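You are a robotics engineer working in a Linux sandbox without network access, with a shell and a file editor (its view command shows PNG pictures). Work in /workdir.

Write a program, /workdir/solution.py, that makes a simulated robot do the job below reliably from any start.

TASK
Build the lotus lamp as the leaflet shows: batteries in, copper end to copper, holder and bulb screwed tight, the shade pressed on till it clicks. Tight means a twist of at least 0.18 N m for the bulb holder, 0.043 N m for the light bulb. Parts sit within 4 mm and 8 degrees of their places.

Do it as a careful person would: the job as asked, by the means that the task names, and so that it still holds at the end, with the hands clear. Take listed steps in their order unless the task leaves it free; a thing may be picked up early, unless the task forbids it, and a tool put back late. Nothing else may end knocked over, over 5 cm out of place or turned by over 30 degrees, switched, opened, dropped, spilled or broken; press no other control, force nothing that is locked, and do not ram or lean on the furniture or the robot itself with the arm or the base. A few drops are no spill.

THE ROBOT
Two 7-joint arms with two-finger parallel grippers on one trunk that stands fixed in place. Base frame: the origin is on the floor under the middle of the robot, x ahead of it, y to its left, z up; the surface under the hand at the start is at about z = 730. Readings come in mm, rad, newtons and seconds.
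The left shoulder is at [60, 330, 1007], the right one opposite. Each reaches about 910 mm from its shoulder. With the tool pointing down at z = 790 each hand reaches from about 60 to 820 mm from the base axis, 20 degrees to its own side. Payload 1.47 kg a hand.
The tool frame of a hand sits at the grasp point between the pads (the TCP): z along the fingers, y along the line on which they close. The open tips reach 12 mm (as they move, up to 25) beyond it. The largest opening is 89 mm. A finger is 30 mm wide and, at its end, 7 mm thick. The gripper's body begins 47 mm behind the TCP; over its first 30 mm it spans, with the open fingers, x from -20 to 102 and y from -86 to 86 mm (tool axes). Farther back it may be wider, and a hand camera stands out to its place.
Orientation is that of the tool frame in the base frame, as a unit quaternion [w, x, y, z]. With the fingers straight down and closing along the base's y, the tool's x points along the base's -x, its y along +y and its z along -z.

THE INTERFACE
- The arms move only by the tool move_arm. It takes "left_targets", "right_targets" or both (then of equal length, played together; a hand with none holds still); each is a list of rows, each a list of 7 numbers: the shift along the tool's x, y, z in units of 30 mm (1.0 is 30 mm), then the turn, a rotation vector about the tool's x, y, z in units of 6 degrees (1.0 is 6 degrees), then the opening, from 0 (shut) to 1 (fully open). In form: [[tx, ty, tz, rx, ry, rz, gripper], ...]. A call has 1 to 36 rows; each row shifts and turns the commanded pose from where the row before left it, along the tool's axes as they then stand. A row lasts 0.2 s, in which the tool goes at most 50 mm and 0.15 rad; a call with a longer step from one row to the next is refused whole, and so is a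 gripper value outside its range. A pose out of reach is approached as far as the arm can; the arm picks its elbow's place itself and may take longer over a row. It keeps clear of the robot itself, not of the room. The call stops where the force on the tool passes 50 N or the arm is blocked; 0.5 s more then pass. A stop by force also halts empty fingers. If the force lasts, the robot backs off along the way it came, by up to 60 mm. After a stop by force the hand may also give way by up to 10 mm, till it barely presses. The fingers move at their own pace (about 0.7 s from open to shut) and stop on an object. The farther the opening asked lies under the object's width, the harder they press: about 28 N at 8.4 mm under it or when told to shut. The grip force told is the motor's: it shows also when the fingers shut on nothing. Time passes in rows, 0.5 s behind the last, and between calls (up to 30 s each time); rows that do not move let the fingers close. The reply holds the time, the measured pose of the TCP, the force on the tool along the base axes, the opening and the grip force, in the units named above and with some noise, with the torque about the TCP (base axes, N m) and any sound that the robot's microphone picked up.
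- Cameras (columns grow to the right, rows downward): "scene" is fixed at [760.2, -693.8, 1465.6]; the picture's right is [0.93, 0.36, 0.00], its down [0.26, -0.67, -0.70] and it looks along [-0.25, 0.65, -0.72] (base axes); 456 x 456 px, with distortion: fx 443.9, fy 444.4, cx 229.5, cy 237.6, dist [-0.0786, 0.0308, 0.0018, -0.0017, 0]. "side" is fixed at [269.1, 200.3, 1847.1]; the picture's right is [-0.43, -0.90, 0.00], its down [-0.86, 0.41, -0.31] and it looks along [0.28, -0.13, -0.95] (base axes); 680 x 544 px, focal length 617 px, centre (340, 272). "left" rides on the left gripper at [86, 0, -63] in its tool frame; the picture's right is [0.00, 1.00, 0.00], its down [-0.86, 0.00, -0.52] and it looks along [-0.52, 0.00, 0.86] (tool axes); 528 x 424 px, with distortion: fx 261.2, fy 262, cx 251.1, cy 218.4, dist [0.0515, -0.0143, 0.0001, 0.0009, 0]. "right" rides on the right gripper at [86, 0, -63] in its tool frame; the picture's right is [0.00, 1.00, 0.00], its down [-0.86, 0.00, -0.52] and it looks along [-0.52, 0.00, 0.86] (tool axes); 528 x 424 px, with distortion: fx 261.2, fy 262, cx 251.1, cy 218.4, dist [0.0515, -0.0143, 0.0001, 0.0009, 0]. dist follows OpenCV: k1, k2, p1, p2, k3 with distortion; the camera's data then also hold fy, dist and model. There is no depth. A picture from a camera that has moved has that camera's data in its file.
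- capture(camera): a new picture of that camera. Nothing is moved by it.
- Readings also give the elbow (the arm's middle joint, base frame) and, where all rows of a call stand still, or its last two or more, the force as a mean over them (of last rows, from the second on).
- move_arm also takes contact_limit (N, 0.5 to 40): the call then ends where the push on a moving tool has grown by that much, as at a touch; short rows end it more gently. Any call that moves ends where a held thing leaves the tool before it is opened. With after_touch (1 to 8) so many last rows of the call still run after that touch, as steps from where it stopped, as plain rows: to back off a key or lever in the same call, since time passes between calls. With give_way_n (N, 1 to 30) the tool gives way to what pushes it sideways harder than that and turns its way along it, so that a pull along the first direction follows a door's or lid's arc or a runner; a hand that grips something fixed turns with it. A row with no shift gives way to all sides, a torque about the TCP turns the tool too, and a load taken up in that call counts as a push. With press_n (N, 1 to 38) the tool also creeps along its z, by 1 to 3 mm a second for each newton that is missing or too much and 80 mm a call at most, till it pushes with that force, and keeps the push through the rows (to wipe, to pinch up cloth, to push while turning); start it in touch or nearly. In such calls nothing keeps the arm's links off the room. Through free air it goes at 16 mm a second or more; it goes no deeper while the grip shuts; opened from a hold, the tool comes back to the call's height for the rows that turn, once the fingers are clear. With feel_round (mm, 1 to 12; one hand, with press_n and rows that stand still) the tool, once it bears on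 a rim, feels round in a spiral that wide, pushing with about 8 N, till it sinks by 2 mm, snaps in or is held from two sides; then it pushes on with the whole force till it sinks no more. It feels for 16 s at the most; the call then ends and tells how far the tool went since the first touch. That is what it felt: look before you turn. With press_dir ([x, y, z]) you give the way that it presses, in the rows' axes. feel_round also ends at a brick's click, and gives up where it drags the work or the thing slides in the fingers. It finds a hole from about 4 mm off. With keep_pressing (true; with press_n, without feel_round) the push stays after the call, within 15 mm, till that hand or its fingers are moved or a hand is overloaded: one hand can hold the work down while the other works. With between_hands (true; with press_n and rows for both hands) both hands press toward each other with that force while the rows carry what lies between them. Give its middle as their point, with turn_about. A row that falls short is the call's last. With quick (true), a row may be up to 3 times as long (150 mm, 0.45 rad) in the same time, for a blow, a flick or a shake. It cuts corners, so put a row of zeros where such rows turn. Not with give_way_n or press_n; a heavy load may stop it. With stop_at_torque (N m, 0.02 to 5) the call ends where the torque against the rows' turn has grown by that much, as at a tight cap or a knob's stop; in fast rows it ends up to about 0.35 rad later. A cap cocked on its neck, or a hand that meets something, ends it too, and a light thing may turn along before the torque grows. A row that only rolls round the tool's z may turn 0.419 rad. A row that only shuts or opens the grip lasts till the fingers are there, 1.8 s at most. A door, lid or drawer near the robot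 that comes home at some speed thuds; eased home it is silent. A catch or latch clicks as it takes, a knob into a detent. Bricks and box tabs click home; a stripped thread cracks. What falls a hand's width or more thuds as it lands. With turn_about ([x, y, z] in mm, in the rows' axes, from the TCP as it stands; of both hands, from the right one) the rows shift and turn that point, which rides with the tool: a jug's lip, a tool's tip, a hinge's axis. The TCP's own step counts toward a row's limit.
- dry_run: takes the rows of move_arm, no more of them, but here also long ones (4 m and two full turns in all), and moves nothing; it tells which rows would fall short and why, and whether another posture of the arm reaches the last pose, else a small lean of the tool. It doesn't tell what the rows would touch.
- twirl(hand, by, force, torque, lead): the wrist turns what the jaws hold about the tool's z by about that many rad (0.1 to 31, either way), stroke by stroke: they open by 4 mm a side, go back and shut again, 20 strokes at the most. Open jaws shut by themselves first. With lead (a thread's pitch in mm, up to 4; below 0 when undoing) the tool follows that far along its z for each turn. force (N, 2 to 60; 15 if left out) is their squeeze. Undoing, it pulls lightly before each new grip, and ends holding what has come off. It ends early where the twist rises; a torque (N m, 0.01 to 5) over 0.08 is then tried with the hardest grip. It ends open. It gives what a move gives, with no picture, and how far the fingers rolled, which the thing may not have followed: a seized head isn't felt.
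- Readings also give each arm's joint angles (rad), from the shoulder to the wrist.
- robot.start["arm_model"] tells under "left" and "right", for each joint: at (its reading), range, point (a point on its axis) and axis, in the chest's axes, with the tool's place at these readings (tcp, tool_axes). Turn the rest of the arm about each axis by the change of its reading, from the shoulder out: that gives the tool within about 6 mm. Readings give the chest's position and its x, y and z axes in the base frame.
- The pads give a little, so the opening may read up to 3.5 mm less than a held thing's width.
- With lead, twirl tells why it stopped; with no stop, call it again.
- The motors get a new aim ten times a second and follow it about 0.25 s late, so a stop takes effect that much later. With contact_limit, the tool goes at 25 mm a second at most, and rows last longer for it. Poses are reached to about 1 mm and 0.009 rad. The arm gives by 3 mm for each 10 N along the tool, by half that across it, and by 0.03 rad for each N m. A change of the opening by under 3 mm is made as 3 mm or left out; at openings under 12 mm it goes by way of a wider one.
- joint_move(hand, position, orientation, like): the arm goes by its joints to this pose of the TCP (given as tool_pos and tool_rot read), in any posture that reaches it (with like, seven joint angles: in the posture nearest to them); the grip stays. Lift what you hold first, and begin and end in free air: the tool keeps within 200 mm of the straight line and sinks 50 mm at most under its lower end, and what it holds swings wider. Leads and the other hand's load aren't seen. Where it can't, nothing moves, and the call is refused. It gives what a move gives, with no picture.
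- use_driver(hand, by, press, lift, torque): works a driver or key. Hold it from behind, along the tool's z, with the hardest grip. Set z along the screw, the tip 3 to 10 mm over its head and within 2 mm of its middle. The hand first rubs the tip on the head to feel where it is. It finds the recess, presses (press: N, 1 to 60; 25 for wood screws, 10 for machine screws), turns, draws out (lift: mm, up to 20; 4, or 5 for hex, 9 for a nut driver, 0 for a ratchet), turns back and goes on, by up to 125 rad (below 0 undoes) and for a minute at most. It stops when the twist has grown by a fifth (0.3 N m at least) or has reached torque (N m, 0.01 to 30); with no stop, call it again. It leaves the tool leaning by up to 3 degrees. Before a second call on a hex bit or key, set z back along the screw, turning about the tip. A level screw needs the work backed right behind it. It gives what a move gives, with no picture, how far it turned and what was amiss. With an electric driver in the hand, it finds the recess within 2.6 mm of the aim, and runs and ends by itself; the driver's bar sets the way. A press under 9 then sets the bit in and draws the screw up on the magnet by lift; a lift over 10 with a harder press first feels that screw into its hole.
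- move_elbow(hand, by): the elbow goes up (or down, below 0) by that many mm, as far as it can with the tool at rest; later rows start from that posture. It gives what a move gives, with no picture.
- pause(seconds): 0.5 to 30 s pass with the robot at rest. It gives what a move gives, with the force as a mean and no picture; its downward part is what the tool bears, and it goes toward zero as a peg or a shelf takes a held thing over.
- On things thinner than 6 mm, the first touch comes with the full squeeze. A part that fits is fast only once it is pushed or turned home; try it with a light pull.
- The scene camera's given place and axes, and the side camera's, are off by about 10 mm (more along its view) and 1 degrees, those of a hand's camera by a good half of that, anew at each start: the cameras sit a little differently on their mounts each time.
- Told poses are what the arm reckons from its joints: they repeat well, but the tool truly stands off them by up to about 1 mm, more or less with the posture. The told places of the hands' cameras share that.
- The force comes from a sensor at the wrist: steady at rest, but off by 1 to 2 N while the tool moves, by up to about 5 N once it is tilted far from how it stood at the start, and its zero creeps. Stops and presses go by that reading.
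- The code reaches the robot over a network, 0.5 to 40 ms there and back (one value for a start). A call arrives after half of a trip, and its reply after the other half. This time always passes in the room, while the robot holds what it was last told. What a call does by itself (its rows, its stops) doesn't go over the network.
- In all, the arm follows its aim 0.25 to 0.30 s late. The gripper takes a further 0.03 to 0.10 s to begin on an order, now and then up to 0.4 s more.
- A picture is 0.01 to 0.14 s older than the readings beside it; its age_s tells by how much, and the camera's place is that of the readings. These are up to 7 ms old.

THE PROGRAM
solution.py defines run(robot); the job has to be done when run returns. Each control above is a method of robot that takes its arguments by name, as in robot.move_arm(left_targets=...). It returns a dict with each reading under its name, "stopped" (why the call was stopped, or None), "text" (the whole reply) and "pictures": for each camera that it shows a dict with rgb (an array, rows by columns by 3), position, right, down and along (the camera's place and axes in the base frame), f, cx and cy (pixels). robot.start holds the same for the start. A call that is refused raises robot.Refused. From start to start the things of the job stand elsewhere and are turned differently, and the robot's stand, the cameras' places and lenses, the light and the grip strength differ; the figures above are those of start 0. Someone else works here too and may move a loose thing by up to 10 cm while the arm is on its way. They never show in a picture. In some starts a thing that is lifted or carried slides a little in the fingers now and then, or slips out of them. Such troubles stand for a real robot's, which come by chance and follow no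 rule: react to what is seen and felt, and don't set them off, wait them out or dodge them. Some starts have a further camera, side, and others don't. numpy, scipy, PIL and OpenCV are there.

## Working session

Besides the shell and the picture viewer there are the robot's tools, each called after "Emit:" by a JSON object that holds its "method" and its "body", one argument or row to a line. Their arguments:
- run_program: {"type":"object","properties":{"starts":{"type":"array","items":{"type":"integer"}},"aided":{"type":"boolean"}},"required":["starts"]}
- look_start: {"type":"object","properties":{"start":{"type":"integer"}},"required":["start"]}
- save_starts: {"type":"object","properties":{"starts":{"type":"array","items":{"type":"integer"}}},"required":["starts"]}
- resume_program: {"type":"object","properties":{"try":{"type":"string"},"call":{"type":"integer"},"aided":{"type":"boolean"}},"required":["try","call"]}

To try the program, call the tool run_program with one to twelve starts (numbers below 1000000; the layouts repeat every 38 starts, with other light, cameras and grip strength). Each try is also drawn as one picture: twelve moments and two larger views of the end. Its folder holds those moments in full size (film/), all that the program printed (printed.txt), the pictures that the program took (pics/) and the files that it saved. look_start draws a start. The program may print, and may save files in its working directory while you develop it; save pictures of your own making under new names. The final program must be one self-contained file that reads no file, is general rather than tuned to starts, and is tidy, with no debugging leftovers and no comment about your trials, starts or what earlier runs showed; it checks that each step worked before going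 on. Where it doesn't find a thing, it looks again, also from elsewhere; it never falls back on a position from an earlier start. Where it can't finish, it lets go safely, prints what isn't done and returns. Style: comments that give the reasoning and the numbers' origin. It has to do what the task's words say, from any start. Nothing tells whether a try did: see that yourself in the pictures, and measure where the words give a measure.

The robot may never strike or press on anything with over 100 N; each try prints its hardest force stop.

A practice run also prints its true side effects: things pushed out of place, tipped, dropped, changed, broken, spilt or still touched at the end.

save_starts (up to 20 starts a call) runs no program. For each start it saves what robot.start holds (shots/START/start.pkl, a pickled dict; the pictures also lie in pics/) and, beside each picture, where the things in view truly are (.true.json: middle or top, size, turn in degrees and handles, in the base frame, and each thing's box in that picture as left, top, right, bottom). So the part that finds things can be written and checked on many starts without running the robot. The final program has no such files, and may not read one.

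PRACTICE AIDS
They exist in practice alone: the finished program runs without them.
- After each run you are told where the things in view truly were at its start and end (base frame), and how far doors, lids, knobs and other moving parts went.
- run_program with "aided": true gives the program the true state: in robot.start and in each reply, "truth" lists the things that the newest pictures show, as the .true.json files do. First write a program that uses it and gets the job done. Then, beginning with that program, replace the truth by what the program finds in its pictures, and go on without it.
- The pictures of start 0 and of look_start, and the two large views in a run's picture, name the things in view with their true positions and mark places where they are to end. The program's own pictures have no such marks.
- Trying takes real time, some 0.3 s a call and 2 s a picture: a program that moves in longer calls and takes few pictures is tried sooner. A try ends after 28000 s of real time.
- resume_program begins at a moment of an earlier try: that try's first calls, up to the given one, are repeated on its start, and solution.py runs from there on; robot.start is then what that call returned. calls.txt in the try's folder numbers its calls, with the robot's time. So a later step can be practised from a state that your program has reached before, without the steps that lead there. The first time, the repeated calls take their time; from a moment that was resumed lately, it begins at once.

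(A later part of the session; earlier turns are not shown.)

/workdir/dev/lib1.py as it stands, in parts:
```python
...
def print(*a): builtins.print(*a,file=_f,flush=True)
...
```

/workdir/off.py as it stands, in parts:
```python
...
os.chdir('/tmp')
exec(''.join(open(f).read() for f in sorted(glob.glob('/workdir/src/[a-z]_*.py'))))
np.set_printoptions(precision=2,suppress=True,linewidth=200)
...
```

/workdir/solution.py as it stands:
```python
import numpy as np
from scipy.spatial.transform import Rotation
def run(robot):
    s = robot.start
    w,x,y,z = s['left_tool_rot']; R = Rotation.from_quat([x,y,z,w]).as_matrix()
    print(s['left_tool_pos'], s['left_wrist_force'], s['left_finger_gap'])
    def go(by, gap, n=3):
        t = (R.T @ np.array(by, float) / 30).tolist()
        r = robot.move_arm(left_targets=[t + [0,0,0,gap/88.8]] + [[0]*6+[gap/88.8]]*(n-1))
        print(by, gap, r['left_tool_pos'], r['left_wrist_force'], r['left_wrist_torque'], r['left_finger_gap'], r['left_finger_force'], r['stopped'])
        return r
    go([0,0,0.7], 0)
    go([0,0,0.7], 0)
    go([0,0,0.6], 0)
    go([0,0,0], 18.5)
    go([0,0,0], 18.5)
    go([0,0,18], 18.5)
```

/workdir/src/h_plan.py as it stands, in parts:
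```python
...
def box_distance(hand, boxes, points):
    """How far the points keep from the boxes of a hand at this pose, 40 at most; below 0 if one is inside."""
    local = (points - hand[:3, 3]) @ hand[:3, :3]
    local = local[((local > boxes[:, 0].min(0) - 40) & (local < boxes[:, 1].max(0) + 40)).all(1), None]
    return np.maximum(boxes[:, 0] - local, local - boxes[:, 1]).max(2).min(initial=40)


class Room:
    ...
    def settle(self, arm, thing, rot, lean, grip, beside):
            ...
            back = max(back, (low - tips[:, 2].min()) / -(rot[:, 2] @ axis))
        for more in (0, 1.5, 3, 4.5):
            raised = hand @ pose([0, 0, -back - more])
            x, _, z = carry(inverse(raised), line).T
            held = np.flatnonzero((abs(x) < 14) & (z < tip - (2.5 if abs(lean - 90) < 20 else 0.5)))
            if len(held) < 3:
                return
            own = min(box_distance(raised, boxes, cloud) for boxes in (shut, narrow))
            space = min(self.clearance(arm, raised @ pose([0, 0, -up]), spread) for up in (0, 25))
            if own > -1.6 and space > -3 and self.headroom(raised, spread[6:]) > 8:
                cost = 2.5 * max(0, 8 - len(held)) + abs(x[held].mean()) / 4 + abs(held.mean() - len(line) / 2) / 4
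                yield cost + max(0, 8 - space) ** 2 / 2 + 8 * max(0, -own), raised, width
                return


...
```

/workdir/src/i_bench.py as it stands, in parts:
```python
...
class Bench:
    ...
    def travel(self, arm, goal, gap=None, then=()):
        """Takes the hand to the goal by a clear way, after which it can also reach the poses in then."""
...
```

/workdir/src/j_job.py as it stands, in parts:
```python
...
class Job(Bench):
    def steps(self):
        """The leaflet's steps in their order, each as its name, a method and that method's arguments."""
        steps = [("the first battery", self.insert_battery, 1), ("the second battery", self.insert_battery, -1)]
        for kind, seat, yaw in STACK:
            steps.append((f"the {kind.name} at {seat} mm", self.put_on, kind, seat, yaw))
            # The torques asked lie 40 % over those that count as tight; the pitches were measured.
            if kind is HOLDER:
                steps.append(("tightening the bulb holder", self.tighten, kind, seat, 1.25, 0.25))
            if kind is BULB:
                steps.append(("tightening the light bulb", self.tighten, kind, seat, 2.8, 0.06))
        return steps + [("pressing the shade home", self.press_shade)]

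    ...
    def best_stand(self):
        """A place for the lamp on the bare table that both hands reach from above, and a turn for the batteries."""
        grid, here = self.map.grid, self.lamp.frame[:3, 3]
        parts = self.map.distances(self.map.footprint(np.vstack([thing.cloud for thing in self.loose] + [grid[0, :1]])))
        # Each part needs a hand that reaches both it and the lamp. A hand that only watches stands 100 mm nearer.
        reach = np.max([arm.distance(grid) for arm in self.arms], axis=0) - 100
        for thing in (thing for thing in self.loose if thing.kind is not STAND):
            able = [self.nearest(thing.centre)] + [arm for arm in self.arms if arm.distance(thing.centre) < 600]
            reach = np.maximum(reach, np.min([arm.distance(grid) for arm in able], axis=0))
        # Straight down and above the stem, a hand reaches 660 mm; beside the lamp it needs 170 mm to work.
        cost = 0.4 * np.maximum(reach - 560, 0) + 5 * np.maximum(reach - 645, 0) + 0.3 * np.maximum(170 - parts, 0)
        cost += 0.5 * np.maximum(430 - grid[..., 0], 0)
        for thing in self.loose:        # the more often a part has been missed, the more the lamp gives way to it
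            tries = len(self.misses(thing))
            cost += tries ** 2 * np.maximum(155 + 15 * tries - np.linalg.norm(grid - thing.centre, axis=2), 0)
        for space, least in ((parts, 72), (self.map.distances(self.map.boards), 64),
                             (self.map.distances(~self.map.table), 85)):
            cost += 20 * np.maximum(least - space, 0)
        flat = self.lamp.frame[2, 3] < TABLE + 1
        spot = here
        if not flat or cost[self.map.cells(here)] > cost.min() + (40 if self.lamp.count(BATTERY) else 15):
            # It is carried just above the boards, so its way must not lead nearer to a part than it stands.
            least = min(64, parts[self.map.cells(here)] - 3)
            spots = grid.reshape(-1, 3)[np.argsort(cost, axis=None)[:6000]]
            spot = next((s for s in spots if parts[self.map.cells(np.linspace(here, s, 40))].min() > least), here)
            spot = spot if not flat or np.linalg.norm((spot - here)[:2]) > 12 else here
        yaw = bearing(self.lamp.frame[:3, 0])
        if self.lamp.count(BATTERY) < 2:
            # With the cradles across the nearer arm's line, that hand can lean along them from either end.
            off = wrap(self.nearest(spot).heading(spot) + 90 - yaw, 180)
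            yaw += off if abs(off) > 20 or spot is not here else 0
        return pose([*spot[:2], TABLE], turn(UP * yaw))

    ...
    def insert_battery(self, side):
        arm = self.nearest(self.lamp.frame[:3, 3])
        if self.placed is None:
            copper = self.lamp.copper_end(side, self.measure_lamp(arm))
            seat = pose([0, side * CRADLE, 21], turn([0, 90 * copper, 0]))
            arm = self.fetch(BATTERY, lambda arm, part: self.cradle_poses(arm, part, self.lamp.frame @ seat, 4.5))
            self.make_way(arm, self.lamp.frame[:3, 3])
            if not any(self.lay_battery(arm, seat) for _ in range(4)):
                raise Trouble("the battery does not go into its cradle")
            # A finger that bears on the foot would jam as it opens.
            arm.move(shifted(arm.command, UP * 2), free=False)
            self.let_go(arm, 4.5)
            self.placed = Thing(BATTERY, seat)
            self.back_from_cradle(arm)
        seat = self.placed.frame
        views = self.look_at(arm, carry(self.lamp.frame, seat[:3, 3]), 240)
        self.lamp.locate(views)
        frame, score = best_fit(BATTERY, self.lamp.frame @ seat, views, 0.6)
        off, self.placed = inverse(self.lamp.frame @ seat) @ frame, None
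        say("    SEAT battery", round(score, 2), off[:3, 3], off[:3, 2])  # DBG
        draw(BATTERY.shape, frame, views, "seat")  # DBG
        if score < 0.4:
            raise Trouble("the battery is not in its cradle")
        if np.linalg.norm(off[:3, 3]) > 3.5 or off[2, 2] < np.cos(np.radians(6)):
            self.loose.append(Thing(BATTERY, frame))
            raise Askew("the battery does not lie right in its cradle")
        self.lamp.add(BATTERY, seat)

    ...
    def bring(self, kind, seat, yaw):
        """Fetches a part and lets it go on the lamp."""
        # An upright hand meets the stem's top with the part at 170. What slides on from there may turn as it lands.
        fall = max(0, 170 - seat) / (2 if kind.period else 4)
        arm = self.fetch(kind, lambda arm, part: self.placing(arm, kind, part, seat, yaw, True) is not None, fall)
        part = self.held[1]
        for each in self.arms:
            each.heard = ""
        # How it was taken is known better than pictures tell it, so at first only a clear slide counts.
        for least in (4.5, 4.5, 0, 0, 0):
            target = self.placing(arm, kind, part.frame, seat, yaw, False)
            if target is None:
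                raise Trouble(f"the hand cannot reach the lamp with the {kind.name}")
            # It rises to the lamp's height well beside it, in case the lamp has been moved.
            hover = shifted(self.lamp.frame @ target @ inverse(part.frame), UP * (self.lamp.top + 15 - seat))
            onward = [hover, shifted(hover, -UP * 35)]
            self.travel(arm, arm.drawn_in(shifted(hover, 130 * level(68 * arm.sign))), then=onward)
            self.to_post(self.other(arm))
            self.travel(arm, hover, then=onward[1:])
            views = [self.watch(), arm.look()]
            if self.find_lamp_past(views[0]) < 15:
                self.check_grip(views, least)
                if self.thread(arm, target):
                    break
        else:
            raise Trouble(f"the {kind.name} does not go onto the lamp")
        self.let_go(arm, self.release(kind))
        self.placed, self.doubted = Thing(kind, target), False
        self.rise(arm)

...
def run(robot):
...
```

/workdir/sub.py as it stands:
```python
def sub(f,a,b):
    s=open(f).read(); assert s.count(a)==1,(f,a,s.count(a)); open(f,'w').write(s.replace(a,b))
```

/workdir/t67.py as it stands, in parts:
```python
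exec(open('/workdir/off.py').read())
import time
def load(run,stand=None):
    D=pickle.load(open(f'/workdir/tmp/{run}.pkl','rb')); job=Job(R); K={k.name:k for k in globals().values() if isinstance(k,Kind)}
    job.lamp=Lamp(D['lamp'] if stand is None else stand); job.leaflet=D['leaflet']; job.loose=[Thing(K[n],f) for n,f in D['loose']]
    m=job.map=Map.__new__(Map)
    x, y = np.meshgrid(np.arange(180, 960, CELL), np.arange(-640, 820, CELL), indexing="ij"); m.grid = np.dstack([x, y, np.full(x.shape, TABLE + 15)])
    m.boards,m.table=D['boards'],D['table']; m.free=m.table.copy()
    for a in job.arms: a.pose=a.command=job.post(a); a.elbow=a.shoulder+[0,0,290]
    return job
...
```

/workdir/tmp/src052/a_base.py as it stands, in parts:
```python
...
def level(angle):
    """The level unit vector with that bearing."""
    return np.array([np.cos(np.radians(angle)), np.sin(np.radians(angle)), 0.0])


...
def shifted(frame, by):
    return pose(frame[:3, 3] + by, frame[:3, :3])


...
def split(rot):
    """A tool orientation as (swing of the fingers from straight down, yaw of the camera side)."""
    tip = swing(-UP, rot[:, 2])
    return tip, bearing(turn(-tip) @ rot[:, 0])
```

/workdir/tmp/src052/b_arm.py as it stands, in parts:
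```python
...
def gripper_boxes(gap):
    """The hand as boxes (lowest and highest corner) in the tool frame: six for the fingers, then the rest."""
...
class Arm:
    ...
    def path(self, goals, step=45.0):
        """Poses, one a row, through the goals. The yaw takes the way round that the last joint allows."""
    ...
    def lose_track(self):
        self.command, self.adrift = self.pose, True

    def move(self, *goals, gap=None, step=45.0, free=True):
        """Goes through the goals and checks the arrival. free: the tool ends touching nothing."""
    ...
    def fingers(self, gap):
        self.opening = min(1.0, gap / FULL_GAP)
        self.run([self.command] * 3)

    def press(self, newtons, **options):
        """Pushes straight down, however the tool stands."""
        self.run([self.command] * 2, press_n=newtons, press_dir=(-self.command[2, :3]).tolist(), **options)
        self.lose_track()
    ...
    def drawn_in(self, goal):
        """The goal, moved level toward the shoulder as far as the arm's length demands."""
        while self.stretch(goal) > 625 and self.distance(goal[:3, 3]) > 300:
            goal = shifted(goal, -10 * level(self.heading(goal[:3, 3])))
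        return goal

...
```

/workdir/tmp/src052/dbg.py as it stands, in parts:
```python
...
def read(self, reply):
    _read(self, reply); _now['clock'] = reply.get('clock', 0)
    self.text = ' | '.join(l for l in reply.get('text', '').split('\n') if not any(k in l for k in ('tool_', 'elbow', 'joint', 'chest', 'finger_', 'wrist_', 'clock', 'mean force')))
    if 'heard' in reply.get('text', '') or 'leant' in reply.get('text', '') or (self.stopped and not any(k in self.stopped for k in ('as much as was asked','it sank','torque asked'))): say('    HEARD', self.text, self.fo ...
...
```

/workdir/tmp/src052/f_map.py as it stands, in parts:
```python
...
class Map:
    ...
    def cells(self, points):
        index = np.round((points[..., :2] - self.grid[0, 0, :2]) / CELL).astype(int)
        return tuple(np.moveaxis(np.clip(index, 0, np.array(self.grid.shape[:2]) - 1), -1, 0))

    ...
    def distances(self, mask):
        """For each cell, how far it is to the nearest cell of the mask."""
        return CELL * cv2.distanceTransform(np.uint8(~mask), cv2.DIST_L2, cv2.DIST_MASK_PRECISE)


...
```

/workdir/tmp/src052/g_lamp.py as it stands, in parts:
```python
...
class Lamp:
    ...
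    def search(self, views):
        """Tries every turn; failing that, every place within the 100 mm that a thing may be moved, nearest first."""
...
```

```bash
cd /workdir && cp -r src tmp/src053 && python - <<'EOF'
import sys; sys.path.insert(0,'/workdir')
from sub import sub
sub('src/j_job.py', '''            # A finger that bears on the foot would jam as it opens.
            arm.move(shifted(arm.command, UP * 2), free=False)''', '''            # A finger that bears on the foot would jam as it opens. The arm's give takes up 2.5 mm of the lift.
            arm.move(shifted(arm.command, UP * 3.5), free=False)''')
sub('src/b_arm.py', '''        self.run([self.command] * 3)

    def press''', '''        self.run([self.command] * 3)
        if self.stopped:
            self.lose_track()

    def press''')
sub('src/h_plan.py', 'for up in (0, 25))', 'for up in (0, 25, 45))')
sub('src/j_job.py', '''            self.travel(arm, arm.drawn_in(shifted(hover, 130 * level(68 * arm.sign))), then=onward)
''', '''            besides = [arm.drawn_in(shifted(hover, 130 * level(way * arm.sign))) for way in (68, 110, 150, 190)]
            beside = max(besides, key=lambda hand: min(20, box_distance(hand, gripper_boxes(arm.gap), self.lamp.cloud)))
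            self.travel(arm, beside, then=onward)
''')
sub('src/j_job.py', '''        for space, least in ((parts, 72), (self.map.distances(self.map.boards), 64),
                             (self.map.distances(~self.map.table), 85)):
''', '''        for space, least in ((parts, 72), (boards, 64), (self.map.distances(~self.map.table), 85)):
''')
sub('src/j_job.py', '''        # Each part needs a hand that reaches both it and the lamp.''', '''        boards = self.map.distances(self.map.boards)
        # Each part needs a hand that reaches both it and the lamp.''')
sub('src/j_job.py', '''            # It is carried just above the boards, so its way must not lead nearer to a part than it stands.
            least = min(64, parts[self.map.cells(here)] - 3)
            spots = grid.reshape(-1, 3)[np.argsort(cost, axis=None)[:6000]]
            spot = next((s for s in spots if parts[self.map.cells(np.linspace(here, s, 40))].min() > least), here)
''', '''            # It is carried just above the boards. Its way must not lead nearer to a part than it stands, nor
            # farther than 25 mm over a board, which has brackets for the batteries.
            passable = np.all([space > min(least, space[self.map.cells(here)] - 3)
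                               for space, least in ((parts, 64), (boards, 35))], axis=0)
            spots = grid.reshape(-1, 3)[np.argsort(cost, axis=None)[:6000]]
            spot = next((s for s in spots if passable[self.map.cells(np.linspace(here, s, 40))].all()), here)
''')
EOF
./build.sh final && python unused.py; awk 'length > 120 {print FNR": "length}' solution.py; wc -l solution.py; cat t67.py | head -60; ls t6*.py
```

```text
2003 solution.py
unused globals {'run'}
unused attrs set()
2003 solution.py
exec(open('/workdir/off.py').read())
import time
def load(run,stand=None):
    D=pickle.load(open(f'/workdir/tmp/{run}.pkl','rb')); job=Job(R); K={k.name:k for k in globals().values() if isinstance(k,Kind)}
    job.lamp=Lamp(D['lamp'] if stand is None else stand); job.leaflet=D['leaflet']; job.loose=[Thing(K[n],f) for n,f in D['loose']]
    m=job.map=Map.__new__(Map)
    x, y = np.meshgrid(np.arange(180, 960, CELL), np.arange(-640, 820, CELL), indexing="ij"); m.grid = np.dstack([x, y, np.full(x.shape, TABLE + 15)])
    m.boards,m.table=D['boards'],D['table']; m.free=m.table.copy()
    for a in job.arms: a.pose=a.command=job.post(a); a.elbow=a.shoulder+[0,0,290]
    return job
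if __name__=='__main__':
    job=load('052_start248'); seat,yaw=stack_to(job,SPACER,1)
    job.loose=[t for t in job.loose if t.kind in (SPACER,SMALL,CROWN,HOLDER,BULB,SHADE,STAND)]
    t=min((t for t in job.loose if t.kind is SPACER),key=lambda t:t.centre[1]); arm=job.arms[0]
    screen=job.lamp.cloud[job.lamp.body[:,2]>45]
    for along in (UP,t.frame[:3,2]):
        t0=time.time(); H=job.room(arm).viewpoints(arm,t.centre,170,screen,along); print(time.time()-t0,[(carry(h,CAMERA), abs(unit(carry(h,CAMERA)-t.centre)@t.frame[:3,2])) for h in H])
    t0=time.time()
    for g in itertools.islice(job.room(arm,t).grasps(arm,t,0,[]),8):
        print(round(g[0],1),g[1][:3,3],g[1][:3,2],g[1][:3,1],job.placing(arm,SPACER,inverse(g[1])@upright_in(g[1],t),seat,yaw,True) is not None)
    print(time.time()-t0)
    for run in ('052_start251','052_start258'):
        job=load(run); seat,yaw=stack_to(job,BULB); t=[t for t in job.loose if t.kind is BULB][0]
        for k in range(5):
            print(run,k,job.lamp.frame[:3,3],job.best_stand()[:3,3]); job.missed.append((t.centre,np.eye(3)))
        for arm in job.arms:
            g=job.plan_grasp(arm,t,lambda arm,part: job.placing(arm,BULB,part,seat,yaw,True) is not None); print(arm.side,g and g[0])
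t6.py
t60.py
t61.py
t62.py
t63.py
t64.py
t65.py
t66.py
t67.py
```

```bash
cd /workdir && cat off.py | head -40; cat build.sh; cat > t68.py <<'EOF'
import pickle, glob, sys, numpy as np, io, os
os.chdir('/workdir/tmp')
def loadsrc(d):
    g={}
    src=''.join(open(f).read() for f in sorted(glob.glob(d+'/[a-z]_*.py')))+open(d+'/dbg.py').read()
    exec(src,g); return g
G=[loadsrc('/workdir/tmp/src053'), loadsrc('/workdir/src')]
start=pickle.load(open(sorted(glob.glob('/workdir/shots/*/start.pkl'))[0],'rb'))
class R: pass
R.start=start
np.set_printoptions(precision=0,suppress=True)
for run in sorted(glob.glob('/workdir/runs/0[45]*/dbg.pkl'))[-60:]:
    try: D=pickle.load(open(run,'rb'))
    except Exception as e: continue
    if not D.get('states'): continue
    log=open(run.replace('dbg.pkl','log.txt')).read()
    import re
    m=re.search(r'stand \[(.*?)\] (-?\d+) -> \[(.*?)\]',log)
    if not m or 'first battery' not in D['states'][0]['label']: continue
    here=np.array(m.group(1).split(),float); out=[]
    for g in G:
        job=g['Job'](R); g['restore'](job,D['states'][0]); job.lamp.frame=g['pose'](here,g['turn'](g['UP']*float(m.group(2))))
        out.append(job.best_stand()[:2,3])
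    print(run.split('/')[-2],here[:2],out[0],out[1],'DIFF' if np.linalg.norm(out[0]-out[1])>1 else '')
EOF
python t68.py
```

```text
"""offline helpers: rebuild a job's knowledge from the pictures of a final-build run"""
import sys,glob,json,os,pickle,numpy as np,cv2
os.chdir('/tmp')
exec(''.join(open(f).read() for f in sorted(glob.glob('/workdir/src/[a-z]_*.py'))))
np.set_printoptions(precision=2,suppress=True,linewidth=200)
def say(*a): print(*a)
def draw(*a): pass
class R: start=pickle.load(open('/workdir/shots/0/start.pkl','rb'))
CAMROT=np.array([[0,1,0],[-np.cos(np.radians(31)),0,-np.sin(np.radians(31))],[-np.sin(np.radians(31)),0,np.cos(np.radians(31))]]).T
def names(run):
    f=sorted(glob.glob(f'/workdir/runs/{run}*'))[-1]
    return sorted(((int(os.path.basename(p).split('_')[0]),os.path.basename(p)[:-4].split('_')[1],p) for p in glob.glob(f+'/pics/*.png')))
def view_of(job,entry,gap=FULL_GAP):
    n,side,p=entry; j=json.load(open(p[:-4]+'.json')); j['rgb']=cv2.imread(p)[...,::-1]
    arm=job.arms[side=='right']; rot=Rotation.from_matrix(np.array([j['right'],j['down'],j['along']]).T@CAMROT.T).as_matrix()
    arm.pose=arm.command=pose(j['position']-rot@CAMERA,rot); arm.gap=gap
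    v=View(j,arm); v.number=n; return v
def surveys(run):
    N=[e for e in names(run) if e[0]>0]; out=[]
    for i,e in enumerate(N):
        j=json.load(open(e[2][:-4]+'.json'))
        if e[1]=='left' and np.linalg.norm(np.array(j['position'])[:2]-[540,515])<6 and j['position'][2]>1120: out.append(N[i:i+16])
    return out
def fake_survey(job,entries):
    it=iter(entries)
    for a in job.arms:
        a.rest=lambda *x:None; a.move=lambda *x,**k:None; a.look=lambda: view_of(job,next(it))
    job.survey()
    for a in job.arms:
        del a.rest,a.move,a.look
        a.joints=np.array([-15-7*a.sign,-26,0,122,0,84,0.]); a.pose=a.command=a.pose_at(a.joints); a.elbow=a.shoulder+[0,0,290]
def stack_to(job,kind,nth=0):
    for side in (1,-1): job.lamp.add(BATTERY,pose([0,side*CRADLE,21],turn([0,90*side,0])))
    for k,seat,yaw in STACK:
        if k is kind:
            if nth==0: return seat,yaw
            nth-=1
        job.lamp.add(k,pose(UP*seat,turn(UP*(yaw-90))))
#!/bin/bash
# build.sh [final] [extra files]
cd /workdir
if [ "$1" = final ]; then cat src/[a-z]_*.py | grep -v '# DBG$' | python -c "
import sys,re; print(re.sub(r'\n{4,}','\n\n\n',sys.stdin.read()).rstrip())" > solution.py
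else cat src/[a-z]_*.py "$@" src/dbg.py > solution.py; fi
python -m py_compile solution.py && wc -l solution.py
050_start228 [555.  79.] [434.  78.] [434.  78.] 
050_start239 [573. -28.] [484.  62.] [484.  62.] 
050_start240 [585. 197.] [430. 136.] [430. 136.] 
050_start241 [617.  90.] [484.  98.] [484.  98.] 
050_start242 [707.  79.] [484. 140.] [484. 140.] 
050_start243 [568.  51.] [494.  22.] [494.  22.] 
050_start244 [605.   2.] [458.  42.] [458.  42.] 
050_start245 [560. 122.] [430.  92.] [430.  92.] 
050_start246 [578. 176.] [430. 108.] [430. 108.] 
050_start247 [548.  98.] [434.  90.] [434.  90.] 
053_start248 [570.  14.] [464. -16.] [464. -16.] 
053_start251 [584. 174.] [496. 134.] [496. 134.] 
053_start258 [511.  50.] [474.  48.] [474.  48.] 
053_start260 [473. 148.] [430.  92.] [430.  92.] 
053_start261 [556.  61.] [486. 106.] [486. 106.] 
053_start262 [685.  90.] [484.  80.] [484.  80.] 
053_start263 [729.  19.] [532.  44.] [532.  44.] 
053_start264 [519. 145.] [430.  92.] [430.  92.] 
053_start265 [626.  20.] [496. -22.] [496. -22.] 
053_start266 [556.  78.] [438.  74.] [438.  74.] 
053_start267 [588. 160.] [484. 128.] [484. 128.] 
053_start268 [666. 141.] [438. 104.] [438. 104.] 
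```

```bash
cd /workdir && ./build.sh final && cp solution.py tmp/final_056.py && rm -rf tmp/src056 && cp -r src tmp/src056 && grep -c -E "DBG|say\(|draw\(" solution.py
```

```text
2003 solution.py
0
```

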